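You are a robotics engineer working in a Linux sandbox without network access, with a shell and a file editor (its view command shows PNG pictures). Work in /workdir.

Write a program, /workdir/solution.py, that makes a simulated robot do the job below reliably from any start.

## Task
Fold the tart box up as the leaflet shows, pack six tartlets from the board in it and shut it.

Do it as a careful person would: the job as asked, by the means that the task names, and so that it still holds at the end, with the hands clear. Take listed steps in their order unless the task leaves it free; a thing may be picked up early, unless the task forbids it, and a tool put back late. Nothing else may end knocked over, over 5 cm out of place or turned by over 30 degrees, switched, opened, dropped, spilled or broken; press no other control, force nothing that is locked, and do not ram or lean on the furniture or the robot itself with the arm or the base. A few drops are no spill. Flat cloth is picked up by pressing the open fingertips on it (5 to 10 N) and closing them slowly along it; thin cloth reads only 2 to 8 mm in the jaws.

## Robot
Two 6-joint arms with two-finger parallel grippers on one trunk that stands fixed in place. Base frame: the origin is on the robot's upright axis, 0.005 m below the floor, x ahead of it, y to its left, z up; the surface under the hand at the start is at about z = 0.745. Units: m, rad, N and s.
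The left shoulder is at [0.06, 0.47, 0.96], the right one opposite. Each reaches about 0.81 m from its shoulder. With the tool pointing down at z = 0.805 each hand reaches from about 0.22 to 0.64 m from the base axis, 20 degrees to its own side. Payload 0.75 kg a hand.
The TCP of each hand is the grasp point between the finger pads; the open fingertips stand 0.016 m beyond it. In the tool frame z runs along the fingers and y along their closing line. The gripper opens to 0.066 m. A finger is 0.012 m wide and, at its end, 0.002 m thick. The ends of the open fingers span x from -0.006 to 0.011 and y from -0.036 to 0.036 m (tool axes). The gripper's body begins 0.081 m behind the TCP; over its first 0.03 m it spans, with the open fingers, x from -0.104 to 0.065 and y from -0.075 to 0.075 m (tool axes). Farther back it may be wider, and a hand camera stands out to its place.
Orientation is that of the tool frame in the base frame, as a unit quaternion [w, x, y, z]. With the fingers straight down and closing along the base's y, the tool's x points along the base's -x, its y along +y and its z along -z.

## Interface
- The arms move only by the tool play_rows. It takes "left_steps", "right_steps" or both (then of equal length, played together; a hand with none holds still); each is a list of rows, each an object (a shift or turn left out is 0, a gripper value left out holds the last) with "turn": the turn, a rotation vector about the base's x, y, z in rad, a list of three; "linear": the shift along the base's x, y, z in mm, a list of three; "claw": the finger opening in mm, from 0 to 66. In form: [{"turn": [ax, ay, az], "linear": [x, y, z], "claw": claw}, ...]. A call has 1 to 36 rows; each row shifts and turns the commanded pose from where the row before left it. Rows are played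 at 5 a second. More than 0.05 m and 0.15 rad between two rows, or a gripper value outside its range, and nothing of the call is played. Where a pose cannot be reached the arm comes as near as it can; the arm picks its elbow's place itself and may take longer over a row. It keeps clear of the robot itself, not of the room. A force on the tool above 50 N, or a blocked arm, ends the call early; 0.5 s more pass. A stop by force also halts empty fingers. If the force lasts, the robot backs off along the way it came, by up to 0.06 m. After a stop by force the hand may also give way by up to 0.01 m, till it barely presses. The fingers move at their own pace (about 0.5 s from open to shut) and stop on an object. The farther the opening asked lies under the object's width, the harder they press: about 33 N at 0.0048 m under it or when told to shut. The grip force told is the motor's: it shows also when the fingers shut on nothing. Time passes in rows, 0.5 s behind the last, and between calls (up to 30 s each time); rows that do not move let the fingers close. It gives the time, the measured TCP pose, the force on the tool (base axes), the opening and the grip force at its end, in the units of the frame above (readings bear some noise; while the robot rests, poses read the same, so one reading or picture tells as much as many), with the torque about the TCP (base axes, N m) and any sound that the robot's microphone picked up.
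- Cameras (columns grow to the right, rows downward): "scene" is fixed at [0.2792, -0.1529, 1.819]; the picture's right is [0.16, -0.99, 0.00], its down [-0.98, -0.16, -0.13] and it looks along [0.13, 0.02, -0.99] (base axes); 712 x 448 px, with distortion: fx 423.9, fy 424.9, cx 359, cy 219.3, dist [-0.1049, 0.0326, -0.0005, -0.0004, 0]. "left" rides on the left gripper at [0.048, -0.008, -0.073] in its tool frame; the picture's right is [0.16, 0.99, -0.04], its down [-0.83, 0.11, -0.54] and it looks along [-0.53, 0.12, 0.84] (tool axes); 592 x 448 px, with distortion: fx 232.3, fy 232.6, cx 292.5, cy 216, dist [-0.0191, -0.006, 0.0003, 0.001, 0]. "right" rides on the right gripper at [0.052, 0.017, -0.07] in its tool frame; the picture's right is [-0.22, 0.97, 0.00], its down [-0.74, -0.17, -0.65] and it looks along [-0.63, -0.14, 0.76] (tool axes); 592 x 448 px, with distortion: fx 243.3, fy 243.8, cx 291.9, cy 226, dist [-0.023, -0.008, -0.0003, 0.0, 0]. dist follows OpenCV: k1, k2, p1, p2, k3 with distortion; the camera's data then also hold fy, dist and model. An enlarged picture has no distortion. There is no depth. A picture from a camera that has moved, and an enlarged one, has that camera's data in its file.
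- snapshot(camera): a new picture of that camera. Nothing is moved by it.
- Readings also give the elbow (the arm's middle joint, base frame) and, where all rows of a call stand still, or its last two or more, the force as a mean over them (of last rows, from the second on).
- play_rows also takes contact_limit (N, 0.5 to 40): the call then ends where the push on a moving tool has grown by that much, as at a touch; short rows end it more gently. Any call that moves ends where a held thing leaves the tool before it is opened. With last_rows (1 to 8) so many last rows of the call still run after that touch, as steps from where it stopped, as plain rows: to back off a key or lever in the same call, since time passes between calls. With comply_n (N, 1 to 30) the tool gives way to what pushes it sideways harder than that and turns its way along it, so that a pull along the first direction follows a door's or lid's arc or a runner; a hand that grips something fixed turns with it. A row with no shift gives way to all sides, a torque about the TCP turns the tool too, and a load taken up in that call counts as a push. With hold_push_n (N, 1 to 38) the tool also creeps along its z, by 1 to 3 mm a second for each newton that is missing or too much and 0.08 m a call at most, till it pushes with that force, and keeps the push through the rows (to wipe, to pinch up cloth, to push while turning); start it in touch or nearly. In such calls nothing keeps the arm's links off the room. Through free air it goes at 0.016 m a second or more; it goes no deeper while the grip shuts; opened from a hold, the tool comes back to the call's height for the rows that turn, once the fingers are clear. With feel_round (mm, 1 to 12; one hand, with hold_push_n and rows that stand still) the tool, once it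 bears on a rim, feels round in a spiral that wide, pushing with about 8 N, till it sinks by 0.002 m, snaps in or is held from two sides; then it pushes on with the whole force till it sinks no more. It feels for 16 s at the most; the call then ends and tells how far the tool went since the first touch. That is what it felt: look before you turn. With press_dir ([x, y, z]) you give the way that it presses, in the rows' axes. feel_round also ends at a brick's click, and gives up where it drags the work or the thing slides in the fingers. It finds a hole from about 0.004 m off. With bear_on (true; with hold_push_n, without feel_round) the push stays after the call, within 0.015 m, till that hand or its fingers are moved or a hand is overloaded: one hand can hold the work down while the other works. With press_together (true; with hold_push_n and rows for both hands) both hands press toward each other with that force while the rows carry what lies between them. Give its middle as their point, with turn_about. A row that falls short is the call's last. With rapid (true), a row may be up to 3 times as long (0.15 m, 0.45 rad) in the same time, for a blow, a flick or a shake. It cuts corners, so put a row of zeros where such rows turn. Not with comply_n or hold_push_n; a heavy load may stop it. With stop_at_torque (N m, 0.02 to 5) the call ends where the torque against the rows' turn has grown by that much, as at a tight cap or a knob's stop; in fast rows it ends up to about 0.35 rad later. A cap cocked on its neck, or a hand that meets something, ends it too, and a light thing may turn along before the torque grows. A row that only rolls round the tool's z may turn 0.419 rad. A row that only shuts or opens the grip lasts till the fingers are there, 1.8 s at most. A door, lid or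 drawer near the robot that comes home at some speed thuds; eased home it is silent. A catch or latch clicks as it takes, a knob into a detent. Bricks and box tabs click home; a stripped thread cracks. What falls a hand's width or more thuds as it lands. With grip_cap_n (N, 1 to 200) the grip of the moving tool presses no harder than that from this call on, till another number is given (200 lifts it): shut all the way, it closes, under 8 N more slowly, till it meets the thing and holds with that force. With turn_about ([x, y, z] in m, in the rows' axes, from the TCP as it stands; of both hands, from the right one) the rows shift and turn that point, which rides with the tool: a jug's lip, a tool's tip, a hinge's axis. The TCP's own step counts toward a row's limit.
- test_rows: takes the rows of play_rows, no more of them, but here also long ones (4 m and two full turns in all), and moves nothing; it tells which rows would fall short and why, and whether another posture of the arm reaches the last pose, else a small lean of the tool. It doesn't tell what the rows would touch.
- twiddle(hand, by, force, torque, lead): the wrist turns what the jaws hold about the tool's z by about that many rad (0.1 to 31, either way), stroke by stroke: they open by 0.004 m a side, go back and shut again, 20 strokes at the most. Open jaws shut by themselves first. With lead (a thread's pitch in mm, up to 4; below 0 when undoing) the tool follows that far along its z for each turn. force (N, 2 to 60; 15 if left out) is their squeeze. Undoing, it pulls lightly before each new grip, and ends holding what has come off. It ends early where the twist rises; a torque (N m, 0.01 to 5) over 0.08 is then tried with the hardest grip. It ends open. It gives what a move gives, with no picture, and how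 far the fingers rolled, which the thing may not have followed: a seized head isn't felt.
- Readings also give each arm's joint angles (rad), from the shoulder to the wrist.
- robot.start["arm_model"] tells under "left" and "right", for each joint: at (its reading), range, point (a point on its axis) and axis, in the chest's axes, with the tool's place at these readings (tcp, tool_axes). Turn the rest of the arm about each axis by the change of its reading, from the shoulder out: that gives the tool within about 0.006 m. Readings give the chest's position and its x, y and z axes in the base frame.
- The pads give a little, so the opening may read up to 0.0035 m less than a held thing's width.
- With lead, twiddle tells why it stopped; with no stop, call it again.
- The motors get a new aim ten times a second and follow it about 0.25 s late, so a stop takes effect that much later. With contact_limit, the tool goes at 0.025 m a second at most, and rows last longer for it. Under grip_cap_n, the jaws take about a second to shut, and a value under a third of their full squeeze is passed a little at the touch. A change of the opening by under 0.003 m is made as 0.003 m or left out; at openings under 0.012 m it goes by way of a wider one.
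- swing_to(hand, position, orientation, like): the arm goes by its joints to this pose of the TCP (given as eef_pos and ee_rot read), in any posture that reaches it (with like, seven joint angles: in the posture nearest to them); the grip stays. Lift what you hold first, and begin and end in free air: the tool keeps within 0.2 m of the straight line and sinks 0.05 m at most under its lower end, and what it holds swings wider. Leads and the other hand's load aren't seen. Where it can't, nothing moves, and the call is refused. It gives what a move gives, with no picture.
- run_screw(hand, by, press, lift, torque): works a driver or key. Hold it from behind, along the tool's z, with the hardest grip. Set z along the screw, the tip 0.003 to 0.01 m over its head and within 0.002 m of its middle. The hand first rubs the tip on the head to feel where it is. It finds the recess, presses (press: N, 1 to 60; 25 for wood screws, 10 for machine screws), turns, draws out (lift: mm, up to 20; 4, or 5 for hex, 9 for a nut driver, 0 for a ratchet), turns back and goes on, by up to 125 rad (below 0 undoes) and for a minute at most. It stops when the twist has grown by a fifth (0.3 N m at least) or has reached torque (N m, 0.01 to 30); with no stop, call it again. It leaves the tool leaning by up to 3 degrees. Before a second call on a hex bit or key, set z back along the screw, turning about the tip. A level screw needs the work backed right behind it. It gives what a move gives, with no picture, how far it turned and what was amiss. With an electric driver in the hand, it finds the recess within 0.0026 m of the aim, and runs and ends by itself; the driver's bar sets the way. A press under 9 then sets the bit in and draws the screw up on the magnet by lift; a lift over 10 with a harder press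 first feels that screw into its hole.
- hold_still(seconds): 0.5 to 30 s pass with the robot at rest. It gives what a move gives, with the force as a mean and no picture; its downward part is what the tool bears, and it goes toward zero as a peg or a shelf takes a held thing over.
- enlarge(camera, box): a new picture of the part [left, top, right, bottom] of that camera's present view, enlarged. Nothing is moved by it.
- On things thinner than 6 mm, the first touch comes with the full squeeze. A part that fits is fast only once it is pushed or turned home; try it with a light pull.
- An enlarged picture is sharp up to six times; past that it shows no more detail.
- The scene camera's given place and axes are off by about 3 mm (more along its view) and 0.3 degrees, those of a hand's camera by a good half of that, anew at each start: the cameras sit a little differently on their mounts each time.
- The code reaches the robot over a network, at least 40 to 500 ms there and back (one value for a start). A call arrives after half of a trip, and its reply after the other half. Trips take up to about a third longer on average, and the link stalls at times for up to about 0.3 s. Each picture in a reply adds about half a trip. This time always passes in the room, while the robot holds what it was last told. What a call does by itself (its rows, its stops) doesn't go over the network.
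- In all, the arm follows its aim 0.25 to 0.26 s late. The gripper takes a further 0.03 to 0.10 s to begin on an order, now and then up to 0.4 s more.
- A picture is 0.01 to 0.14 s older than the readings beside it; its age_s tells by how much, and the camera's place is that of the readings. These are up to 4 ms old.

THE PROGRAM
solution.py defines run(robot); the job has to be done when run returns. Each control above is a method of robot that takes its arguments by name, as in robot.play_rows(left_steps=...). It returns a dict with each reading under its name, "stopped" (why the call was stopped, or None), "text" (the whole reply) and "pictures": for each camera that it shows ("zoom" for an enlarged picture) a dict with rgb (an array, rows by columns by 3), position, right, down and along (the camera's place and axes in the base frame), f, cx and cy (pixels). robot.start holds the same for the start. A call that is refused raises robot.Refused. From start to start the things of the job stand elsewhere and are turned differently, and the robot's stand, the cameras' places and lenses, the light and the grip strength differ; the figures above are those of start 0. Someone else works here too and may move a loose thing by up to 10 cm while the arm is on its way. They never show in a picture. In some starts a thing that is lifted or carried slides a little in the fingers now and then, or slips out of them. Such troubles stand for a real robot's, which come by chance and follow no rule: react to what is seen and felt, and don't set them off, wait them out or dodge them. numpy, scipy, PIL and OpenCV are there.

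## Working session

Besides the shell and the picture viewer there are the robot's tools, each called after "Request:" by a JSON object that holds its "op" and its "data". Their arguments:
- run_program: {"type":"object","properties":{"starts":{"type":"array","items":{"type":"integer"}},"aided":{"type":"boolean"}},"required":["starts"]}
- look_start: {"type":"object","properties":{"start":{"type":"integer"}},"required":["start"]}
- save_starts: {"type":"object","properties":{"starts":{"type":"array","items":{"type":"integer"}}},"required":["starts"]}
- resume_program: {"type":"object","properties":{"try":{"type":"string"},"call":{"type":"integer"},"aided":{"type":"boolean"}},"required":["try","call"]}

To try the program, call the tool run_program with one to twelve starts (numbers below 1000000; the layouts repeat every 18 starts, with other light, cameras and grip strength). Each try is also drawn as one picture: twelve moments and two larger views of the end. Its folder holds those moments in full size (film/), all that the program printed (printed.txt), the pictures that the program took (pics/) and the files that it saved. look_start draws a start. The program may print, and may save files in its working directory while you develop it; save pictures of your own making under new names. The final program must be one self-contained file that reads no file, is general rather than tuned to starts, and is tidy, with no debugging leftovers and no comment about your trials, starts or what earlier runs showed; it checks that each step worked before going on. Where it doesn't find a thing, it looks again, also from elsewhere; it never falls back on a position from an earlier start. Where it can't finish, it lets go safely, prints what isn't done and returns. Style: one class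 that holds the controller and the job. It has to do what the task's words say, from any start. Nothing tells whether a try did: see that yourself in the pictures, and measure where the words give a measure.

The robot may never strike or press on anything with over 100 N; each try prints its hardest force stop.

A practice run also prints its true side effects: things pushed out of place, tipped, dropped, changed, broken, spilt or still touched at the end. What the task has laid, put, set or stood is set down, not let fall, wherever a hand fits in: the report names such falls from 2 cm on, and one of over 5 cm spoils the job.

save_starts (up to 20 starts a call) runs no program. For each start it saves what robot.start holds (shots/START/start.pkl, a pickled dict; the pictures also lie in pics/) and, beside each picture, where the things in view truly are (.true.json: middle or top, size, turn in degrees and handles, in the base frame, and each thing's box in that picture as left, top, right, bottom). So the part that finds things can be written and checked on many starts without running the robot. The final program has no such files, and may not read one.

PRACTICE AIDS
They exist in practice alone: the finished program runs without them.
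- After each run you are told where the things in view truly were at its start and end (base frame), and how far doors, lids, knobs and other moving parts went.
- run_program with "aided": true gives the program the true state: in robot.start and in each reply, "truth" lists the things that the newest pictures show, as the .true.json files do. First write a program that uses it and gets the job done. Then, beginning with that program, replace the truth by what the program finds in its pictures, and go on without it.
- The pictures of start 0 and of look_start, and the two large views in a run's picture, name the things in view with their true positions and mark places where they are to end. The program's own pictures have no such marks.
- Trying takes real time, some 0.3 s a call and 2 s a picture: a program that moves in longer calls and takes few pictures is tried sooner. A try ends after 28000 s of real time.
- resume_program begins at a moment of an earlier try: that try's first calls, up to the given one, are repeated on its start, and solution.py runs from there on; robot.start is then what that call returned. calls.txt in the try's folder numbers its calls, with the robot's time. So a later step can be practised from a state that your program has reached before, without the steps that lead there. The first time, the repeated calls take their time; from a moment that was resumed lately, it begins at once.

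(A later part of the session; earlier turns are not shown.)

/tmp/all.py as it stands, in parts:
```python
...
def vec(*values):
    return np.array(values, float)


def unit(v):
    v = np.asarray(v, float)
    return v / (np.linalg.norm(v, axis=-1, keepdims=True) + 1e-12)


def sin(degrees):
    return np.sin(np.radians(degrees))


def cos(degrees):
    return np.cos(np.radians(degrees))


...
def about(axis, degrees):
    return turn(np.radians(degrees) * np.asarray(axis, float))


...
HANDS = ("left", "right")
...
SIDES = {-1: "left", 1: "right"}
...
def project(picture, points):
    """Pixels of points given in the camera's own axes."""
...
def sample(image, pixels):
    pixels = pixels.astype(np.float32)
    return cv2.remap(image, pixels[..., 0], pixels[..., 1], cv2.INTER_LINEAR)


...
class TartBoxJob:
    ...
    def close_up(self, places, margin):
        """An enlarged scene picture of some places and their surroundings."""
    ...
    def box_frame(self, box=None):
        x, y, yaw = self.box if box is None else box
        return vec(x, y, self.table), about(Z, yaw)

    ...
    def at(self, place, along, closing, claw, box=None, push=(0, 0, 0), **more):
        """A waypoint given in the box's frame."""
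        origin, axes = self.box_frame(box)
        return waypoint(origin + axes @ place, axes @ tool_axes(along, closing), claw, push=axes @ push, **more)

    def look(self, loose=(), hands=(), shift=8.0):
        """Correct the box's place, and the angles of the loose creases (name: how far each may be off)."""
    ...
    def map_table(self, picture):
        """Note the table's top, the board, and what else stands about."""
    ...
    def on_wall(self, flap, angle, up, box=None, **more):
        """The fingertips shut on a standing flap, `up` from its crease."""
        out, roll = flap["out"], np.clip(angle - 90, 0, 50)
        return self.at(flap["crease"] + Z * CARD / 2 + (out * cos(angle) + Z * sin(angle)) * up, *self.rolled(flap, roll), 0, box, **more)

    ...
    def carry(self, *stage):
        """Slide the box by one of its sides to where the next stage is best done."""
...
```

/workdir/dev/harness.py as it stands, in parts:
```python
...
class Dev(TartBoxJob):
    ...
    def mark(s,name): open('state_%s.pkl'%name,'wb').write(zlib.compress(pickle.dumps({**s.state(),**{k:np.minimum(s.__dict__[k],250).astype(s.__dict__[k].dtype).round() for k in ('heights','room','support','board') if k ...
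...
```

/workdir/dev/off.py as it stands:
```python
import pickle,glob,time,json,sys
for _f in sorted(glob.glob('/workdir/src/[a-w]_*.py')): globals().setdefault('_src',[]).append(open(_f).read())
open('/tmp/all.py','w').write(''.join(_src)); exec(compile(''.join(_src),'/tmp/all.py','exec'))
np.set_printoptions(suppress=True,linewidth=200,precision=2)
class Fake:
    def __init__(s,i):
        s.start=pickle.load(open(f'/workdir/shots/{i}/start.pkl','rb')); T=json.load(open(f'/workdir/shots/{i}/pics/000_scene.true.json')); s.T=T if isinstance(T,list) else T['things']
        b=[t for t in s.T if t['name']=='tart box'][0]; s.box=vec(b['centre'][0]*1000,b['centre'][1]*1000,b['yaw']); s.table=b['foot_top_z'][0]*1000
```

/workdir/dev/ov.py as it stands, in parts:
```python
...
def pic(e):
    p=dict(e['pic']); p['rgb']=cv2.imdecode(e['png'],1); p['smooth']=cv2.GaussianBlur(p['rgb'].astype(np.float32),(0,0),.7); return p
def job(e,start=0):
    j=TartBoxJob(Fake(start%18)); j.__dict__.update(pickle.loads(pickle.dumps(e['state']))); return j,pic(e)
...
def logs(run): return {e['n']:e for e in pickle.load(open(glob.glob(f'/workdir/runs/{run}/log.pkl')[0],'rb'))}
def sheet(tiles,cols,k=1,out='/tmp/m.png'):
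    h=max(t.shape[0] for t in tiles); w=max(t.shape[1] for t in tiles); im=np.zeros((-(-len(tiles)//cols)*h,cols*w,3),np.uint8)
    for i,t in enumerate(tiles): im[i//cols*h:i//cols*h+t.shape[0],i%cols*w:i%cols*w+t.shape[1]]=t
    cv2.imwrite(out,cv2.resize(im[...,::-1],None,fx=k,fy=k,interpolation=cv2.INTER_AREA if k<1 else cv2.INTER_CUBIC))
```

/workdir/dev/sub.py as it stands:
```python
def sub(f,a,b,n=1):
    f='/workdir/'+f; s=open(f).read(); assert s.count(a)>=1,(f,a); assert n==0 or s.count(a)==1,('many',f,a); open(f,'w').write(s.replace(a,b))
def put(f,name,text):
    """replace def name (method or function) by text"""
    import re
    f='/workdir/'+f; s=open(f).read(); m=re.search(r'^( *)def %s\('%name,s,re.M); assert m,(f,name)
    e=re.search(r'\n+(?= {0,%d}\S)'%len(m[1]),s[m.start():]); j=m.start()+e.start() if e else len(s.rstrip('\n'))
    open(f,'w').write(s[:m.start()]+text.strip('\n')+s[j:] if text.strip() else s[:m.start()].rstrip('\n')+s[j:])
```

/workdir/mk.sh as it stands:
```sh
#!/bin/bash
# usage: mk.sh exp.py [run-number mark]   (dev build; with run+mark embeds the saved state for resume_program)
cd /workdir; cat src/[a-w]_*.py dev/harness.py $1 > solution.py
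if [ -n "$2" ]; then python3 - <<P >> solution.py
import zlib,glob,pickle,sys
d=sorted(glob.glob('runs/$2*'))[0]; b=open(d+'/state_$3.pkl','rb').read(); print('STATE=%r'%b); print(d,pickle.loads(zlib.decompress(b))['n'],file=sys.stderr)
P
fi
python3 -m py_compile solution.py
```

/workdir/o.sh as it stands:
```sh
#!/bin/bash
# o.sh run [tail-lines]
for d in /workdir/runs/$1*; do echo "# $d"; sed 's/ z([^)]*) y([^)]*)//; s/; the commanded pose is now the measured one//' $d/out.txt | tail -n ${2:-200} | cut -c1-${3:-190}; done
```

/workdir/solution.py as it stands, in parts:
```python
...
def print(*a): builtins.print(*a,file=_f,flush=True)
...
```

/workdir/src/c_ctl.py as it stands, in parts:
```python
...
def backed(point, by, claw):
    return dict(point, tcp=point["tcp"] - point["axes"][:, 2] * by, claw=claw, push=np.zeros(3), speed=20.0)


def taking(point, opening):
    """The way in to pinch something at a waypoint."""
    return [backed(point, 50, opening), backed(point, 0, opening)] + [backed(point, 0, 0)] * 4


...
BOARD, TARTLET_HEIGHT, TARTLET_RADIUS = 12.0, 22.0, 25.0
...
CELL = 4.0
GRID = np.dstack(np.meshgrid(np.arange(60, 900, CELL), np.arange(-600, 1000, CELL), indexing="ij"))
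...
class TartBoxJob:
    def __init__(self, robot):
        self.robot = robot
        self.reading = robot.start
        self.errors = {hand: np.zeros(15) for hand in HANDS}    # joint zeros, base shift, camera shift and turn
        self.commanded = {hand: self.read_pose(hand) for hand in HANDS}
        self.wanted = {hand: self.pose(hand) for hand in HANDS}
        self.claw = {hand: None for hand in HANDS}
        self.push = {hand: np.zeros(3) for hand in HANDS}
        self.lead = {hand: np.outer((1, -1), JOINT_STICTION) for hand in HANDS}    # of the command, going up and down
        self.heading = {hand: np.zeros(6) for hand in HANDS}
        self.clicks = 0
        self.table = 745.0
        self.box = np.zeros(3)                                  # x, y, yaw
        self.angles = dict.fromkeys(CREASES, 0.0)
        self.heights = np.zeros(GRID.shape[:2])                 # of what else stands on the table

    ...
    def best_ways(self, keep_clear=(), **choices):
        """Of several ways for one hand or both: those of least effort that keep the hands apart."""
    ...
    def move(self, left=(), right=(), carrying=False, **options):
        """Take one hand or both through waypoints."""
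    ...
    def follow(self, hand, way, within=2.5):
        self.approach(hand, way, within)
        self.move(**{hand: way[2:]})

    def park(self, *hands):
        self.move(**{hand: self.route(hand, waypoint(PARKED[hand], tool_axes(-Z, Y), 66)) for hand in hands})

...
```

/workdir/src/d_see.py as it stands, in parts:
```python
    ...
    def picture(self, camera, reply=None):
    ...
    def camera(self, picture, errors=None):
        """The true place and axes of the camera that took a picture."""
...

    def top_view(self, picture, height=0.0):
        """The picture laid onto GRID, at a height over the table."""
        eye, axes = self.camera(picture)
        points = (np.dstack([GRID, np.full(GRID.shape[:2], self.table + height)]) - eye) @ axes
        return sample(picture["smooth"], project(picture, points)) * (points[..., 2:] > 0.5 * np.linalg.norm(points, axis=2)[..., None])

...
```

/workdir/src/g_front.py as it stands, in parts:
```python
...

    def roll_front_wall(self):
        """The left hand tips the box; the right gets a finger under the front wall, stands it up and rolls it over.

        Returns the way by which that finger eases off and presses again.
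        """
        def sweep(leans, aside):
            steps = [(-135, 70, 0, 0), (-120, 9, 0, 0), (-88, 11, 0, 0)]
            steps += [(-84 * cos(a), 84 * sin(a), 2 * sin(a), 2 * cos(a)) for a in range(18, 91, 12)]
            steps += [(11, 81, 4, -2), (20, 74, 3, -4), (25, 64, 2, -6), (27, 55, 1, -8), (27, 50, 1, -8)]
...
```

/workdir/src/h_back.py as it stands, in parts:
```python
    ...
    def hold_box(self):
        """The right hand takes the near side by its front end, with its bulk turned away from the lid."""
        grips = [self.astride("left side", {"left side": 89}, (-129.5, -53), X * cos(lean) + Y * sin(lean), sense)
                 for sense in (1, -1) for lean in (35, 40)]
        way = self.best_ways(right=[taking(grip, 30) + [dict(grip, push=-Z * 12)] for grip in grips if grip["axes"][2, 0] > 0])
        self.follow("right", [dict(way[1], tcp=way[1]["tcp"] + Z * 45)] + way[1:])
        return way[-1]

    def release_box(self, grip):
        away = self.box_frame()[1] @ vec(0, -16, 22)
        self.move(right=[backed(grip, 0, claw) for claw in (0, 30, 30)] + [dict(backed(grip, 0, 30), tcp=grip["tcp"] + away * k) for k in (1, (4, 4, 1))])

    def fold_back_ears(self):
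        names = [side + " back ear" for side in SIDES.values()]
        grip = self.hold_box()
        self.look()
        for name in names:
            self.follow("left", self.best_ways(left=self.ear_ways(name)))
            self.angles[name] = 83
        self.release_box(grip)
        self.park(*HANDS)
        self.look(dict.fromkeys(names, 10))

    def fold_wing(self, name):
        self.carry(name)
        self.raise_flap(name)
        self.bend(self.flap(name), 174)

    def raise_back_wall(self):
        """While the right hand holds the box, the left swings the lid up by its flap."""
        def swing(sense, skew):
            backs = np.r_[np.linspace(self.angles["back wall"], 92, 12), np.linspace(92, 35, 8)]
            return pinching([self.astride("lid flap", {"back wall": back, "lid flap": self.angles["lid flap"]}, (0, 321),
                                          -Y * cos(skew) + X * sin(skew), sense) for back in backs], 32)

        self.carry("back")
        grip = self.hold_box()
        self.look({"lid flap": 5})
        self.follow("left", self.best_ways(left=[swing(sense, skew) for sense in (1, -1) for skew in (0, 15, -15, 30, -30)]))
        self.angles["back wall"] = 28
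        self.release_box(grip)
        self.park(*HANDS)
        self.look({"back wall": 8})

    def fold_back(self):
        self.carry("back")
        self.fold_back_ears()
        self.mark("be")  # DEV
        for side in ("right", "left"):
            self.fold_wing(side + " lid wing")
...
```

```bash
cd /workdir && sed -n '/def by_flap/,/def shut_lid/p' old/f_rear.py; ./o.sh 062 40 150 | grep -B1 -A1 by_flap; sed -n '/^def exp/,/^STATE=b/p' runs/062_start12/solution.py | cut -c1-220 | head -12;  ./o.sh 065 40 150
```

```text
    def by_flap(self, steps):
        """Take the lid by its flap, go through pairs of back wall and flap angles, and let go."""
        steps = [(*steps[0], 55, 46), (*steps[0], 0, 46)] + [(*step, 0, 0) for step in (*[steps[0]] * 3, *steps)]
        steps += [(*steps[-1][:3], claw) for claw in (0, 8, 14, 24, 24)] + [(*steps[-1][:2], 50, 24)]
        way = self.best_ways(left=[[self.on_flap(*step, sense, skew) for step in steps] for sense in (1, -1) for skew in (0, 15, -15)])
        self.settle("left", [dict(way[0], speed=0), way[1]], within=2.5, grip_cap_n=200)
        self.move(way[2:-14])
        self.move(way[-14:])

    def shut_lid(self, hold):
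# /workdir/runs/062_start12
221 by_flap: L(2.0 287.9 122.9) F(-0 0 2) g45.8/0 bw=31
222 by_flap: L(0.3 290.4 117.9) F(-0 -1 2) g45.8/0 
223 by_flap: L(0.7 287.1 118.1) F(3 2 -3) g45.8/0 
224 by_flap: L(-1.0 288.9 25.7) F(-6 2 4) g1.9/33 box=(-1 -0 1) bw=1 lf=114 l=1
225 by_flap: L(0.3 329.4 71.0) F(1 0 -4) g23.7/0 box=(-1 -0 0) bw=4 lf=56 l=0
== mark flat 241 t=600
242 by_flap: L(-2.1 307.8 21.1) F(1 1 3) g45.8/0 box=(0 0 0) bw=1 rbe=83 rlw=94 llw=94
243 by_flap: L(0.9 309.0 23.7) F(-0 -1 -4) g45.8/0 
244 by_flap: L(-0.6 85.2 225.3) F(-6 7 -2) g1.9/33 bw=77 lf=53 l=11
245 by_flap: L(1.6 261.3 196.8) F(2 0 -3) g24.0/0 box=(0 1 0) bw=25 lf=58 l=1
== mark up 245 t=618
def exp(g):
    g.sync(); b=g.angles['back wall']; g.rise('left',30)
    g.by_flap([*np.linspace((b,0),(1,115),14),*np.linspace((1,115),(1,62),8)]); g.rise('left',20); g.sync()
    for sg in (1,-1):
        f=g.flap(SIDES[sg]+' lid wing',38.6,229); g.bend(f,174); g.rise('left',20)
    g.sync(); g.mark('flat'); a=g.angles['lid flap']=g.angles['lid flap'] if g.angles['lid flap']>30 else 62
    g.by_flap([*np.linspace((1,a),(85,a),12),*np.linspace((85,a),(35,a),8)]); g.mark('up')
    g.shut_lid(g.hold); g.rise('left',5,5); g.picture('right'); QUIET.clear(); g.rise('left',20,20); g.rise('left',60); g.picture('left'); g.mark('shut')
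STATE=b'\x80\x04\x95"%\x00\x00\x00\x00\x00\x00}\x94(\x8c\x06errors\x94}\x94(\x8c\x04left\x94\x8c\x16numpy._core.multiarray\x94\x8c\x0c_reconstruct\x94\x93\x94\x8c\x05numpy\x94\x8c\x07ndarray\x94\x93\x94K\x00\x85\x94C\x01
# /workdir/runs/065_start12
246 shut_lid: L(-4.5 338.3 27.7)(-4.5 320.0 46.1) F(-4 -2 3) g24.0/0 box=(0 0 0) bw=24
247 shut_lid: L(1.3 340.3 31.3)(1.4 321.9 49.7) F(0 0 -4) g24.0/0 
248 shut_lid: L(1.9 89.1 33.8)(2.2 42.6 80.2) F(-3 4 4) g63.7/0 box=(-0 -1 0) lbe=91 bw=91 rbe=91 l=55
249 shut_lid: R(-97.9 -140.7 59.8) F(4 8 -3) g29.8/0 box=(-1 -4 0) lbe=90 bw=90 rbe=90 l=54
250 shut_lid: L(1.3 88.5 34.8)(1.0 32.5 69.2) F(-0 1 -1) g63.7/0 box=(-1 -5 0) lf=54 l=68
== mark ajar 250 t=635
251 shut_lid: R(-9.8 -96.8 90.6) F(-5 -12 2) g0.0/26 lf=59 l=69
252 shut_lid: R(-10.8 -96.7 90.5) F(4 5 -3) g0.0/26 
253 shut_lid: R(-11.4 -94.7 93.4) F(2 6 -3) g0.0/26 lf=58
255 shut_lid: R(-11.4 -85.2 79.6) F(-6 -14 1) g0.0/26 box=(-1 -2 0) bw=89 lf=79 l=74
256 shut_lid: R(-8.0 -77.6 74.8) F(-6 -18 2) g0.0/26 box=(-1 1 -1) lbe=89 bw=86 rbe=89 lf=86 l=80
257 shut_lid: R(-13.8 -69.8 68.4) F(-4 -13 1) g0.0/26 box=(-2 0 -2) lf=111 l=77
258 shut_lid: R(-14.8 -69.9 56.6) F(1 0 2) g0.0/26 box=(-2 -1 -2) lf=110 l=76
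259 shut_lid: L(2.6 89.6 37.1)(2.7 33.4 66.5) F(-1 5 4) g61.4/1 bw=88 lf=111 l=75
260 shut_lid: L(2.7 92.2 36.9)(2.5 33.7 61.4) F(-1 3 4) g61.4/1 bw=86 lf=113 l=82
261 shut_lid: L(2.4 91.1 39.6)(2.8 33.2 59.3) F(-7 8 20) g59.2/3 lf=112 l=83
262 shut_lid: R(-8.6 -105.2 73.0) F(6 11 -2) g0.0/26 box=(-2 -2 -2) bw=87 lf=89 l=90
263 shut_lid: L(0.1 90.8 33.5)(0.5 31.7 48.1) F(-0 2 8) g58.9/1 lbe=90 bw=88 rbe=90 lf=86 l=93
264 shut_lid: L(0.5 99.0 43.3)(1.0 40.2 57.9) F(4 -4 -3) g58.6/0 l=94
265 shut_lid: L(0.9 105.6 92.1)(1.2 46.7 106.3) F(1 -1 -2) g58.6/0 

== mark shut 267 t=666
== mark end 267 t=666
```

```bash
cd /workdir && sed -n '/def raise_lid/,/^    def [a-q,s-z]/p' runs/056_start12/solution.py; ./o.sh 056 12 150; python3 -c "
import cv2
a=cv2.imread('runs/085_start1/film/'+sorted(__import__('os').listdir('runs/085_start1/film'))[9]); print(a.shape)"; ls runs/085_start1/film
```

```text
    def raise_lid(self, hold):
        def sweep(sense, lean):
            steps = [(290, 70), (272, 8), (238, 10)] + [(234 * cos(a), 234 * sin(a)) for a in (*range(10, 91, 10), 93, *range(90, 39, -10))]
            steps += [(280 * cos(38), 280 * sin(38))]
            return [self.at(vec(20, 86.5 + s, z), -Y * sin(lean) - Z * cos(lean), Y * sense, 30, finger=sense, speed=12) for s, z in steps]

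        origin, axes = self.box_frame()
        pivot, tilt = origin - axes @ Y * 88, about(axes @ X, 6)
        self.move(right=[hold[-2], dict(hold[-2], tcp=pivot + tilt @ (hold[-2]["tcp"] - pivot), axes=tilt @ hold[-2]["axes"])])
        way = self.best_ways(left=[sweep(sense, lean) for sense in (1, -1) for lean in (35, 40)])
        self.settle("left", [dict(way[0], speed=0), way[1]], within=3)
        self.move(way[2:3])
        self.move(right=hold[-2:])
        self.move(way[3:7])
        self.move(way[7:13])
        self.move(way[13:])

    def fold_wing(self, sign, far=150):
# /workdir/runs/056_start12
197 fold_back_ear: L(61.3 83.9 90.0) F(1 0 -4) g23.7/0 rs=90 rbe=83
== mark be 197 t=465
198 raise_lid: R(-97.2 -53.8 37.8) F(4 11 -4) g1.9/33 box=(0 1 1)tilt6 bw=-2
199 raise_lid: L(19.0 357.5 7.7)(18.9 331.4 25.9) F(1 1 3) g29.8/0 l=-2
200 raise_lid: L(20.7 325.4 12.3)(20.5 299.3 30.4) F(5 3 -3) g29.8/0 box=(0 0 1)tilt6
201 raise_lid: R(-95.5 -51.8 34.4) F(1 -2 18) g1.9/34 box=(3 -2 0) l=3
202 raise_lid: L(18.5 265.7 152.7)(18.3 239.5 170.7) F(1 1 -4) g29.8/0 lf=2 l=14
203 raise_lid: L(20.4 75.0 232.6)(20.3 48.9 250.7) F(-5 3 -1) g29.8/0 box=(3 -1 0) lbe=89
204 raise_lid: L(19.4 307.2 172.5)(19.7 281.3 190.9) F(-5 -3 0) g29.8/0 lbe=84 lf=1 l=1
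== mark lid 205 t=488
TROUBLE the left arm can't reach there ['run', 'exp', 'fold_wing', 'settle', 'move', 'move', 'path']
== mark end 205 t=488
(400, 640, 3)
00_309s.png
01_325s.png
02_365s.png
03_388s.png
04_437s.png
05_465s.png
06_506s.png
07_534s.png
08_595s.png
09_626s.png
10_703s.png
11_724s.png
```

```bash
cd /workdir
python3 - <<'E'
exec(open('dev/sub.py').read())
f='src/h_back.py'
put(f,'raise_back_wall','''
    def raise_back_wall(self):
        """The right hand tips the box; the left gets a finger under the lid and swings it up, which creases the back wall."""
        def sweep(sense, lean, aside):
            steps = [(262, 80), (246, 10), (196, 12)] + [(194 * cos(a), 194 * sin(a)) for a in (*range(12, 93, 10), 96, *range(90, 29, -10))]
            return [self.at(vec(0, 86.5 + s, z), about(Z, aside) @ vec(0, -sin(lean), -cos(lean)), Y * sense, 64, finger=sense, speed=12)
                    for s, z in steps + [(205, 70), (245, 90)]]

        self.carry("back")
        grip = self.hold_box()
        self.look()
        way = self.best_ways(left=[sweep(sense, lean, aside) for sense in (1, -1) for lean in (40, 45) for aside in (0, 15, 30)])
        self.move(right=[self.tipped(grip, -Y * 88, 5)])
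        self.follow("left", way[:3])
        self.move(right=[backed(grip, 0, 0), grip])
        self.move(way[3:])
        self.angles["back wall"] = 28
        self.release_box(grip)
        self.park(*HANDS)
        self.look({"back wall": 8})
''')
f='src/g_front.py'
sub(f,'''            origin, axes = self.box_frame()
            pivot, tilt, upright = origin + axes @ X * 100, about(axes @ Y, 9), self.on_wall(flap, 89, 28, speed=5)
            tipped = dict(upright, tcp=pivot + tilt @ (upright["tcp"] - pivot), axes=tilt @ upright["axes"])
            return taking(self.on_wall(flap, self.angles["left side"], 28), 36) + [upright, tipped]
''','''            upright = self.on_wall(flap, 89, 28, speed=5)
            return taking(self.on_wall(flap, self.angles["left side"], 28), 36) + [upright, self.tipped(upright, X * 100, 9)]
''')
sub(f,'''    def roll_front_wall(self):''','''    def tipped(self, grip, edge, degrees):
        """Where a hand that grips the box must go to tip it over one of its bottom edges."""
        origin, axes = self.box_frame()
        pivot, tilt = origin + axes @ edge, about(axes @ unit(np.cross(Z, edge)), degrees)
        return dict(grip, tcp=pivot + tilt @ (grip["tcp"] - pivot), axes=tilt @ grip["axes"], push=np.zeros(3), speed=5)

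    def roll_front_wall(self):''')
E
cat > dev/x2.py <<'E'
def exp(g):
    SPLIT.update(raise_back_wall=5)
    g.raise_back_wall(); g.mark('back'); g.carry('packed'); g.mark('near')
    g.close_up(np.c_[GRID[g.board>0],np.full(g.board.sum(),g.table)],20)
E
./mk.sh dev/x2.py 085_start1 flat
```

```text
runs/085_start1 268
```

Request:
{"op": "resume_program", "data": {"try": "085_start1", "call": 268, "aided": true}}

```text
start 1: the program ran to its end; ended at 751 s after 24 calls; force stops 0; side effects: none; picture: runs/086_start1/film.png
truly, at the start (base frame, m): tart box middle [0.391, 0.235, 0.742], turned 10.0 degrees; tartlet middle [0.488, -0.198, 0.763], turned -54.0 degrees; tart box inside top [0.391, 0.237, 0.743], turned 10.0 degrees; tartlet middle [0.394, -0.262, 0.763], turned 91.0 degrees; tartlet middle [0.463, -0.292, 0.763], turned -55.0 degrees; tartlet middle [0.383, -0.202, 0.763], turned 24.0 degrees; tartlet middle [0.312, -0.253, 0.763], turned -78.0 degrees; tartlet middle [0.317, -0.185, 0.763], turned 72.0 degrees; tart box inner wall middle [0.419, 0.074, 0.742], turned to 0.0 degrees (shut 90.0, open 0.0); tart box wall top middle [0.415, 0.1, 0.742], turned to -0.0 degrees (shut 90.0, open 0.0); tart box left front ear middle [0.292, 0.104, 0.742], turned to -0.0 degrees (shut 90.0, open 0.0); tart box front wall middle [0.41, 0.126, 0.742], turned to -0.0 degrees (shut 90.0, open 0.0); tart box left side middle [0.273, 0.215, 0.742], turned to 0.0 degrees (shut 90.0, open 0.0); tart box right front ear middle [0.529, 0.145, 0.742], turned to -0.0 degrees (shut 90.0, open 0.0); board middle [0.388, -0.228, 0.746], turned 83.0 degrees; tart box right side middle [0.51, 0.256, 0.742], turned to 0.0 degrees (shut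 90.0, open 0.0)
truly, at the end (base frame, m): tart box middle [0.389, -0.023, 0.742], turned 0.0 degrees; tartlet middle [0.488, -0.198, 0.763], turned -54.0 degrees; tart box inside top [0.389, -0.022, 0.743], turned 0.0 degrees; tartlet middle [0.394, -0.262, 0.763], turned 91.0 degrees; tartlet middle [0.463, -0.292, 0.763], turned -55.0 degrees; tartlet middle [0.383, -0.202, 0.763], turned 24.0 degrees; tartlet middle [0.312, -0.253, 0.763], turned -78.0 degrees; tartlet middle [0.317, -0.185, 0.763], turned 72.0 degrees; board middle [0.388, -0.228, 0.746], turned 83.0 degrees
truly, parts that move: tart box inner wall turns from 90 (shut) to 0 (open) degrees: 0 at the start, 0 to 95.1 on the way, 95.1 at the end; tart box wall top turns from 90 (shut) to 0 (open) degrees: -0 at the start, -0 to 84 on the way, 84 at the end; tart box left front ear turns from 90 (shut) to 0 (open) degrees: -0 at the start, -0 to -0 on the way, -0 at the end; tart box front wall turns from 90 (shut) to 0 (open) degrees: -0 at the start, -0 to 89.4 on the way, 89.4 at the end; tart box left side turns from 90 (shut) to 0 (open) degrees: 0 at the start, 0 to 89 on the way, 89 at the end; tart box right front ear turns from 90 (shut) to 0 (open) degrees: -0 at the start, -0 to -0 on the way, -0 at the end; tart box right side turns from 90 (shut) to 0 (open) degrees: 0 at the start, 0 to 88.9 on the way, 88.9 at the end; tart box lid flap turns from 90 (shut) to 0 (open) degrees: 0 at the start, 0 to 109.1 on the way, 58.8 at the end
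```

```bash
cd /workdir && ./o.sh 086 90 150; python3 - <<'E'
exec(open('/workdir/dev/ov.py').read())
T=[]
for r in ['068_start0','068_start1','068_start4','068_start12','068_start13','068_start16']:
    L=list(logs(r).values()); e=L[2]; T.append(pic(e)['rgb']); print(r,T[-1].shape,e['pic']['f'])
sheet(T,3,0.7)
E
```

```text
# /workdir/runs/086_start1
275 look (0 -1 0)  297/44 box=(2 0 0)
276 raise_back_wall: R(-91.8 -54.5 38.9) F(5 9 -4) g1.9/31 box=(6 -3 -1)tilt4 l=-1 bw=-2
278 raise_back_wall: L(0.6 283.5 10.2)(0.4 231.3 53.5) F(4 2 -4) g65.9/0 box=(7 -4 -1)tilt4
279 raise_back_wall: R(-91.3 -51.9 36.0) F(-2 -7 15) g1.9/29 box=(6 -3 -1) l=3 bw=2
280 raise_back_wall: L(0.2 207.6 151.6)(0.2 155.3 194.9) F(-0 2 -4) g65.9/0 rF(-4 -7 14) box=(7 -4 -2)tilt1 l=37 bw=19
281 raise_back_wall: L(1.1 67.5 192.2)(1.3 15.4 235.8) F(-6 3 0) g65.9/0 rF(-1 -6 14) box=(7 -3 -2) lf=59 l=81 bw=21
282 raise_back_wall: L(2.5 214.0 148.6)(2.6 162.2 192.5) F(2 0 4) g65.9/0 rF(-2 -6 13) lf=92 l=48 bw=1
283 raise_back_wall: L(0.8 332.8 89.7)(0.8 280.5 133.1) F(-0 -2 -4) g65.9/0 rF(-3 -5 14) box=(7 -3 -1) lf=59 l=24 bw=2
286 look (5 -2 -1) bw~0 382/43 box=(2 1 0)
== mark back 286 t=729
goal ('packed',) [392. -28.   0.] [20.]
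291 look (-2 -1 -0)  365/59 box=(2 2 -0) bw=3
== mark near 291 t=751
== mark end 292 t=751
068_start0 (449, 712, 3) 1536.4
068_start1 (449, 712, 3) 1495.2
068_start4 (449, 712, 3) 1789.9
068_start12 (449, 712, 3) 2078.4
068_start13 (449, 712, 3) 1599.7
068_start16 (449, 712, 3) 1695.7
```

View /tmp/m.png

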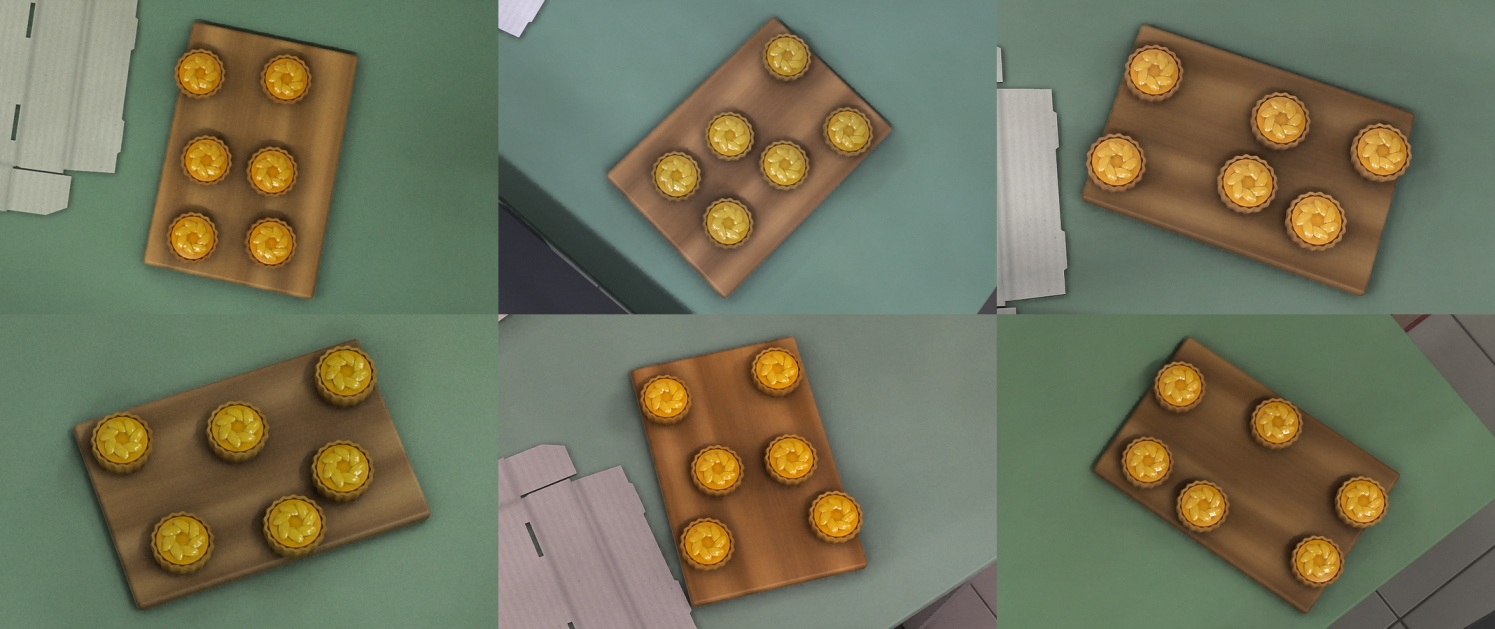

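```bash
cd /workdir
python3 - <<'E'
exec(open('dev/sub.py').read())
f='src/h_back.py'
put(f,'fold_back_ears','''
    def fold_back_ears(self):
        """One finger pushes each ear round and squeezes it against its side, which the other finger backs."""
        def squeezing(sign, sense, lean):
            steps = [(-18, 38, 32), (-18, 38, 32), (8, 36, 18), (22, 27, 16), (30, 12, 16), (33, -5, 16), (31, -18, 14), (25, -27, 10),
                     (17, -32, 6), (11, -34, 4), (7, -35, 3), (7, -35, 3)]
            steps += steps[:3:-1] + [(30, 12, 16)]
            return [self.at(vec(sign * (96.5 - inside), 83.3 + behind, 28 if 0 < k < len(steps) - 1 else 75), Y * -sin(lean) - Z * cos(lean),
                            X * sense, inside + outside - 2, finger=-sign * sense, speed=9) for k, (inside, behind, outside) in enumerate(steps)]

        grip = self.hold_box()
        self.look()
        for sign, side in SIDES.items():
            self.follow("left", self.best_ways(left=[squeezing(sign, sense, lean) for sense in (1, -1) for lean in (0, 12)]))
            self.angles[side + " back ear"] = 90
        self.release_box(grip)
        self.park(*HANDS)
        self.look({side + " back ear": 10 for side in SIDES.values()})
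''')
f='src/d_see.py'
put(f,'top_view','''
    def top_view(self, picture, height=0.0, grid=GRID):
        """The picture laid onto a grid of places, at a height over the table."""
        eye, axes = self.camera(picture)
        points = (np.dstack([grid, np.full(grid.shape[:2], self.table + height)]) - eye) @ axes
        return sample(picture["smooth"], project(picture, points)) * (points[..., 2:] > 0.5 * np.linalg.norm(points, axis=2)[..., None])
''')
E
cat > src/i_pack.py <<'E'

    # ---- Packing

    def find_tartlets(self, picture, floor):
        """The middles of the yellow fillings, for tartlets that stand at this height over the table."""
        def yellowness(grid):
            return self.top_view(picture, floor + TARTLET_HEIGHT - 2, grid) @ np.float32([0.5, 0.5, -1])

        def opened(image, size):
            return cv2.morphologyEx(image, cv2.MORPH_OPEN, cv2.getStructuringElement(cv2.MORPH_ELLIPSE, (size, size)))

        yellow = cv2.medianBlur(yellowness(GRID), 3)
        spots = opened(yellow, 7)
        spots = (spots > 1.35 * opened(yellow, 15) + 15) & (spots > 50) & (self.support > 0)
        rays, radii, found = np.c_[cos(np.arange(0, 360, 10)), sin(np.arange(0, 360, 10))], np.arange(14, 27, 0.5), []
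        for cell in cv2.connectedComponentsWithStats(cv2.erode(spots.astype(np.uint8), np.ones((3, 3))))[3][1:]:
            middle = GRID[0, 0] + CELL * cell[::-1]
            for _ in range(4):
                profile = yellowness(middle + rays[:, None] * radii[:, None])
                rim = radii[2 + (profile[:, :-4] - profile[:, 4:]).argmax(1)]
                off = rim - np.median(rim)
                middle = middle + 2 * np.clip(off, -2, 2) @ rays / len(rays)
            self.dbg.append((np.median(rim), np.mean(abs(off) < 1.6)))  # DEV
            if np.mean(abs(off) < 1.6) > 0.55:
                found.append(middle)
        return np.reshape(found, (-1, 2))
E
sed -i 's/^        self.clicks = 0/        self.clicks = 0\n        self.dbg = []  # DEV/' src/c_ctl.py
cat > dev/x2.py <<'E'
def exp(g):
    SPLIT.update(raise_back_wall=5,fold_back_ears=5)
    g.fold_back(); g.mark('back'); g.carry('packed'); g.mark('near')
    g.close_up(np.c_[GRID[g.board>0],np.full(g.board.sum(),g.table)],20)
E
./mk.sh dev/x2.py 084_start1 front; cat dev/off.py; python3 - <<'E'
exec(open('/workdir/dev/ov.py').read())
np.set_printoptions(suppress=True,precision=1,linewidth=200)
for r in ['068_start0','068_start1','068_start4','068_start12','068_start13','068_start16']:
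    L=list(logs(r).values()); j,p=job(L[2]); j.map_table(pic(L[0])); t=j.find_tartlets(p,12); t2=j.find_tartlets(pic(L[0]),12)
    tr=np.array([x['centre'][:2] for x in j.tarts])*1000
    d=np.array([(a-tr)[np.linalg.norm(a-tr,axis=1).argmin()] for a in t]); print(r,len(t),len(t2),len(tr),d.mean(0),d.std(0),np.round(np.array(j.dbg[:6]).T,2).tolist())
    for e in L[3:18]:
        if e['pic']['camera']=='scene': continue
        j.errors=L[-1]['state']['errors']; j.dbg=[]; u=j.find_tartlets(pic(e),12)
        if len(j.dbg): print('    ',e['pic']['camera'],len(j.dbg),len(u),[(a-t)[np.linalg.norm(a-t,axis=1).argmin()].round().tolist() for a in u])
E
```

```text
import pickle,glob,time,json,sys
for _f in sorted(glob.glob('/workdir/src/[a-w]_*.py')): globals().setdefault('_src',[]).append(open(_f).read())
open('/tmp/all.py','w').write(''.join(_src)); exec(compile(''.join(_src),'/tmp/all.py','exec'))
np.set_printoptions(suppress=True,linewidth=200,precision=2)
class Fake:
    def __init__(s,i):
        s.start=pickle.load(open(f'/workdir/shots/{i}/start.pkl','rb')); T=json.load(open(f'/workdir/shots/{i}/pics/000_scene.true.json')); s.T=T if isinstance(T,list) else T['things']
        b=[t for t in s.T if t['name']=='tart box'][0]; s.box=vec(b['centre'][0]*1000,b['centre'][1]*1000,b['yaw']); s.table=b['foot_top_z'][0]*1000
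068_start0 6 6 6 [1.8 1.6] [0.2 0.2] [[20.5, 20.5, 20.5, 20.5, 20.5, 20.5], [1.0, 1.0, 1.0, 1.0, 1.0, 1.0]]
     left 4 2 [[-0.0, 4.0], [0.0, 5.0]]
     right 2 1 [[-1.0, -2.0]]
     right 1 0 []
     right 4 3 [[-5.0, 8.0], [-7.0, 9.0], [-7.0, 12.0]]
068_start1 6 6 6 [ 1.6 -5.7] [0.7 0.3] [[20.5, 20.5, 20.5, 20.5, 20.5, 21.25], [1.0, 1.0, 1.0, 1.0, 1.0, 0.69]]
     left 5 3 [[2.0, 8.0], [-1.0, 13.0], [-1.0, 10.0]]
     left 5 2 [[1.0, 7.0], [-3.0, 30.0]]
     left 2 2 [[-2.0, 17.0], [-2.0, 11.0]]
     left 4 2 [[7.0, -29.0], [-2.0, 13.0]]
     left 4 1 [[-5.0, -33.0]]
     left 2 1 [[-2.0, 10.0]]
     right 1 1 [[-3.0, 8.0]]
068_start4 6 6 6 [-2.1  0.1] [0.3 0.2] [[20.5, 20.5, 20.5, 20.5, 20.5, 20.5], [1.0, 1.0, 1.0, 1.0, 1.0, 1.0]]
     left 5 4 [[1.0, -1.0], [10.0, 2.0], [-4.0, 3.0], [0.0, -0.0]]
     left 2 2 [[-3.0, 8.0], [1.0, -1.0]]
     left 6 4 [[4.0, 5.0], [3.0, 4.0], [2.0, 9.0], [2.0, 5.0]]
     left 5 2 [[-15.0, 22.0], [3.0, 15.0]]
     left 5 0 []
     right 4 4 [[1.0, 1.0], [0.0, -2.0], [0.0, -3.0], [-2.0, -3.0]]
     right 3 3 [[-1.0, -1.0], [0.0, -3.0], [-3.0, 2.0]]
     right 5 4 [[0.0, 3.0], [-0.0, 1.0], [0.0, -1.0], [-2.0, 2.0]]
     right 5 4 [[2.0, 1.0], [1.0, -1.0], [-0.0, 0.0], [-0.0, -1.0]]
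     right 3 1 [[-2.0, 2.0]]
068_start12 6 6 6 [ 1.2 -4.7] [0.4 0.4] [[20.5, 20.5, 20.5, 20.5, 20.5, 20.5], [1.0, 0.97, 1.0, 1.0, 1.0, 0.97]]
     left 1 0 []
     left 2 0 []
     left 1 0 []
     left 2 1 [[-1.0, 2.0]]
     left 2 2 [[0.0, -1.0], [-0.0, -1.0]]
     right 2 1 [[-1.0, -1.0]]
     right 4 4 [[-5.0, 3.0], [-7.0, 6.0], [-7.0, 2.0], [-10.0, 5.0]]
     right 2 1 [[-2.0, -3.0]]
     right 2 2 [[-2.0, 2.0], [-4.0, 1.0]]
068_start13 6 6 6 [2.4 2. ] [0.5 0.5] [[20.0, 20.0, 20.5, 20.0, 20.5, 20.5], [1.0, 1.0, 1.0, 1.0, 1.0, 1.0]]
     left 5 5 [[1.0, 5.0], [-1.0, 7.0], [-1.0, 7.0], [-3.0, 9.0], [-2.0, 7.0]]
     left 5 5 [[2.0, 1.0], [12.0, 3.0], [1.0, 2.0], [1.0, 1.0], [-1.0, 2.0]]
     left 2 1 [[1.0, 1.0]]
     right 3 2 [[-5.0, 2.0], [-3.0, 2.0]]
     right 5 4 [[-3.0, 1.0], [-2.0, 2.0], [6.0, 29.0], [-4.0, 1.0]]
     right 4 4 [[2.0, -2.0], [2.0, -1.0], [1.0, 0.0], [-9.0, -3.0]]
     right 1 1 [[-0.0, 0.0]]
     right 5 3 [[3.0, -2.0], [1.0, -2.0], [-5.0, 6.0]]
068_start16 6 6 6 [-1.4 -2.8] [0.4 0.5] [[20.5, 20.5, 20.5, 20.5, 20.5, 20.5], [0.86, 0.94, 1.0, 1.0, 1.0, 0.94]]
     left 4 4 [[-0.0, -6.0], [-1.0, -9.0], [1.0, -5.0], [0.0, -5.0]]
     right 1 0 []
     right 3 2 [[1.0, 6.0], [-1.0, -0.0]]runs/084_start1 159
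```

Request:
{"op": "resume_program", "data": {"try": "084_start1", "call": 159, "aided": true}}

```text
start 1: the program ran to its end; ended at 756 s after 142 calls; force stops 0; side effects: none; picture: runs/087_start1/film.png
truly, at the start (base frame, m): tart box middle [0.391, 0.235, 0.742], turned 10.0 degrees; tartlet middle [0.488, -0.198, 0.763], turned -54.0 degrees; tart box inside top [0.391, 0.237, 0.743], turned 10.0 degrees; tartlet middle [0.394, -0.262, 0.763], turned 91.0 degrees; tartlet middle [0.463, -0.292, 0.763], turned -55.0 degrees; tartlet middle [0.383, -0.202, 0.763], turned 24.0 degrees; tartlet middle [0.312, -0.253, 0.763], turned -78.0 degrees; tartlet middle [0.317, -0.185, 0.763], turned 72.0 degrees; tart box inner wall middle [0.419, 0.074, 0.742], turned to 0.0 degrees (shut 90.0, open 0.0); tart box wall top middle [0.415, 0.1, 0.742], turned to -0.0 degrees (shut 90.0, open 0.0); tart box left front ear middle [0.292, 0.104, 0.742], turned to -0.0 degrees (shut 90.0, open 0.0); tart box front wall middle [0.41, 0.126, 0.742], turned to -0.0 degrees (shut 90.0, open 0.0); tart box left side middle [0.273, 0.215, 0.742], turned to 0.0 degrees (shut 90.0, open 0.0); tart box right front ear middle [0.529, 0.145, 0.742], turned to -0.0 degrees (shut 90.0, open 0.0); board middle [0.388, -0.228, 0.746], turned 83.0 degrees; tart box right side middle [0.51, 0.256, 0.742], turned to 0.0 degrees (shut 90.0, open 0.0)
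truly, at the end (base frame, m): tart box middle [0.39, -0.025, 0.742], turned 1.0 degrees; tartlet middle [0.488, -0.198, 0.763], turned -54.0 degrees; tart box inside top [0.39, -0.023, 0.743], turned 1.0 degrees; tartlet middle [0.394, -0.262, 0.763], turned 91.0 degrees; tartlet middle [0.463, -0.292, 0.763], turned -55.0 degrees; tartlet middle [0.383, -0.202, 0.763], turned 24.0 degrees; tartlet middle [0.312, -0.253, 0.763], turned -78.0 degrees; tartlet middle [0.317, -0.185, 0.763], turned 72.0 degrees; board middle [0.388, -0.228, 0.746], turned 83.0 degrees
truly, parts that move: tart box inner wall turns from 90 (shut) to 0 (open) degrees: 0 at the start, -0.6 to 109 on the way, 95 at the end; tart box wall top turns from 90 (shut) to 0 (open) degrees: -0 at the start, -1.2 to 97.3 on the way, 84 at the end; tart box left front ear turns from 90 (shut) to 0 (open) degrees: -0 at the start, -0 to 90.8 on the way, 89.6 at the end; tart box front wall turns from 90 (shut) to 0 (open) degrees: -0 at the start, -4.2 to 90 on the way, 89.4 at the end; tart box left side turns from 90 (shut) to 0 (open) degrees: 0 at the start, 0 to 91.7 on the way, 89 at the end; tart box right front ear turns from 90 (shut) to 0 (open) degrees: -0 at the start, -0 to 115.3 on the way, 89.6 at the end; tart box right side turns from 90 (shut) to 0 (open) degrees: 0 at the start, 0 to 92 on the way, 89.2 at the end; tart box lid flap turns from 90 (shut) to 0 (open) degrees: 0 at the start, 0 to 150.8 on the way, 66.9 at the end
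```

```bash
cd /workdir && ./o.sh 087 90 150
```

```text
# /workdir/runs/087_start1
goal ('back',) [408. 204.   0.] [52.]
165 look (-3 4 -0)  368/23 
171 look (-2 -1 -0)  295/16 box=0
174 fold_back_ears: L(-63.9 66.4 27.3)(-109.0 66.2 27.4) F(-3 3 1) g43.1/0 rF(4 8 9) lbe=126
175 fold_back_ears: L(-85.3 47.9 26.9)(-99.6 47.8 26.9) F(4 -1 -3) g12.3/0 rF(4 7 9) lbe=169
176 fold_back_ears: L(-71.2 54.0 26.5)(-106.5 54.0 26.5) F(4 -3 -1) g33.3/0 rF(3 6 9) lbe=147
177 fold_back_ears: L(-64.0 96.5 75.5)(-110.3 96.0 75.2) F(0 1 -3) g44.3/0 rF(3 8 9) lbe=93
179 fold_back_ears: L(67.6 67.9 27.4)(112.4 68.1 27.5) F(-6 4 3) g42.8/0 rF(3 6 9) rbe=128
180 fold_back_ears: L(91.4 50.0 26.8)(100.8 50.1 26.8) F(-4 4 2) g7.4/20 rF(3 5 9) rbe=172
181 fold_back_ears: L(71.0 56.0 24.8)(106.1 55.7 24.6) F(7 -4 -3) g33.1/1 rF(3 7 8) rbe=143
182 fold_back_ears: L(68.0 95.4 73.7)(114.3 95.0 73.8) F(-0 -1 -4) g44.3/0 rF(4 6 10) box=(1 -2 0) rbe=92
185 look (0 -2 0) lbe~93 rbe~99 357/25 box=0
== mark be 185 t=468
188 look (0 -0 0) rlw~0 569/118 
201 look (-10 -0 1) rlw~41 547/119 rlw=39
213 look (-1 -0 0) rlw~89 563/125 rlw=84
218 bend: L(51.0 229.2 3.9)(66.4 229.0 7.8) F(-3 2 28) g13.9/0 rlw=172
219 bend: L(51.0 228.5 3.8)(103.0 227.6 21.8) F(-5 1 32) g53.0/0 rlw=96
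220 bend: L(50.9 228.5 3.7)(113.4 227.8 25.4) F(-4 0 31) g64.2/0 
224 look (-2 1 0) llw~-1 648/128 
237 look (6 1 0) llw~60 627/153 llw=55
240 bend: L(-58.5 230.2 7.0)(-75.8 230.3 11.2) F(0 -4 37) g15.8/19 llw=149
241 bend: L(-61.6 229.8 3.3)(-107.0 229.3 19.5) F(-0 -1 21) g46.2/0 llw=85
242 bend: L(-60.5 229.8 3.6)(-122.9 228.9 25.6) F(0 -0 20) g64.2/0 
246 look (1 -1 -0) lf~-0 458/91 
258 look (-1 -10 0) lf~42 476/72 lf=38 lbe=92 rbe=91
269 look (-0 -0 0) lf~82 480/69 lf=79
== mark flat 269 t=673
goal ('back',) [408. 196.   0.] [76.]
276 look (-2 -2 -0)  366/65 
282 look (-2 1 0)  292/56 
283 raise_back_wall: R(-90.9 -57.0 39.6) F(4 10 -4) g1.9/29 box=(6 -3 -0)tilt5 bw=-2
286 raise_back_wall: L(0.7 284.0 11.9)(0.6 231.8 55.3) F(4 3 -5) g65.9/0 box=(5 -3 -0)tilt5 l=-1
287 raise_back_wall: R(-89.7 -53.5 36.9) F(-4 -9 15) g1.9/30 box=(7 -3 -1) l=3 bw=2
288 raise_back_wall: L(1.6 207.5 151.8)(1.5 155.2 195.1) F(1 1 -4) g65.9/0 rF(-3 -8 15) l=13 bw=41
289 raise_back_wall: L(1.2 67.7 190.6)(1.4 15.2 233.7) F(-5 3 -0) g65.9/0 rF(-2 -8 16) l=11 bw=87
290 raise_back_wall: L(0.3 210.6 146.8)(0.5 158.4 190.2) F(1 -1 2) g65.9/0 rF(-3 -7 15) l=2 bw=48
291 raise_back_wall: L(1.3 331.3 90.2)(1.2 279.2 133.7) F(-1 0 -4) g65.9/0 rF(-2 -7 14) lf=67 l=-2 bw=26
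294 look (5 -2 -1) bw~22 372/55 box=0 bw=25
== mark back 294 t=733
goal ('packed',) [392. -28.   0.] [20.]
300 look (-1 -3 0)  370/51 box=(2 2 0) bw=26
== mark near 300 t=756
== mark end 301 t=756
```

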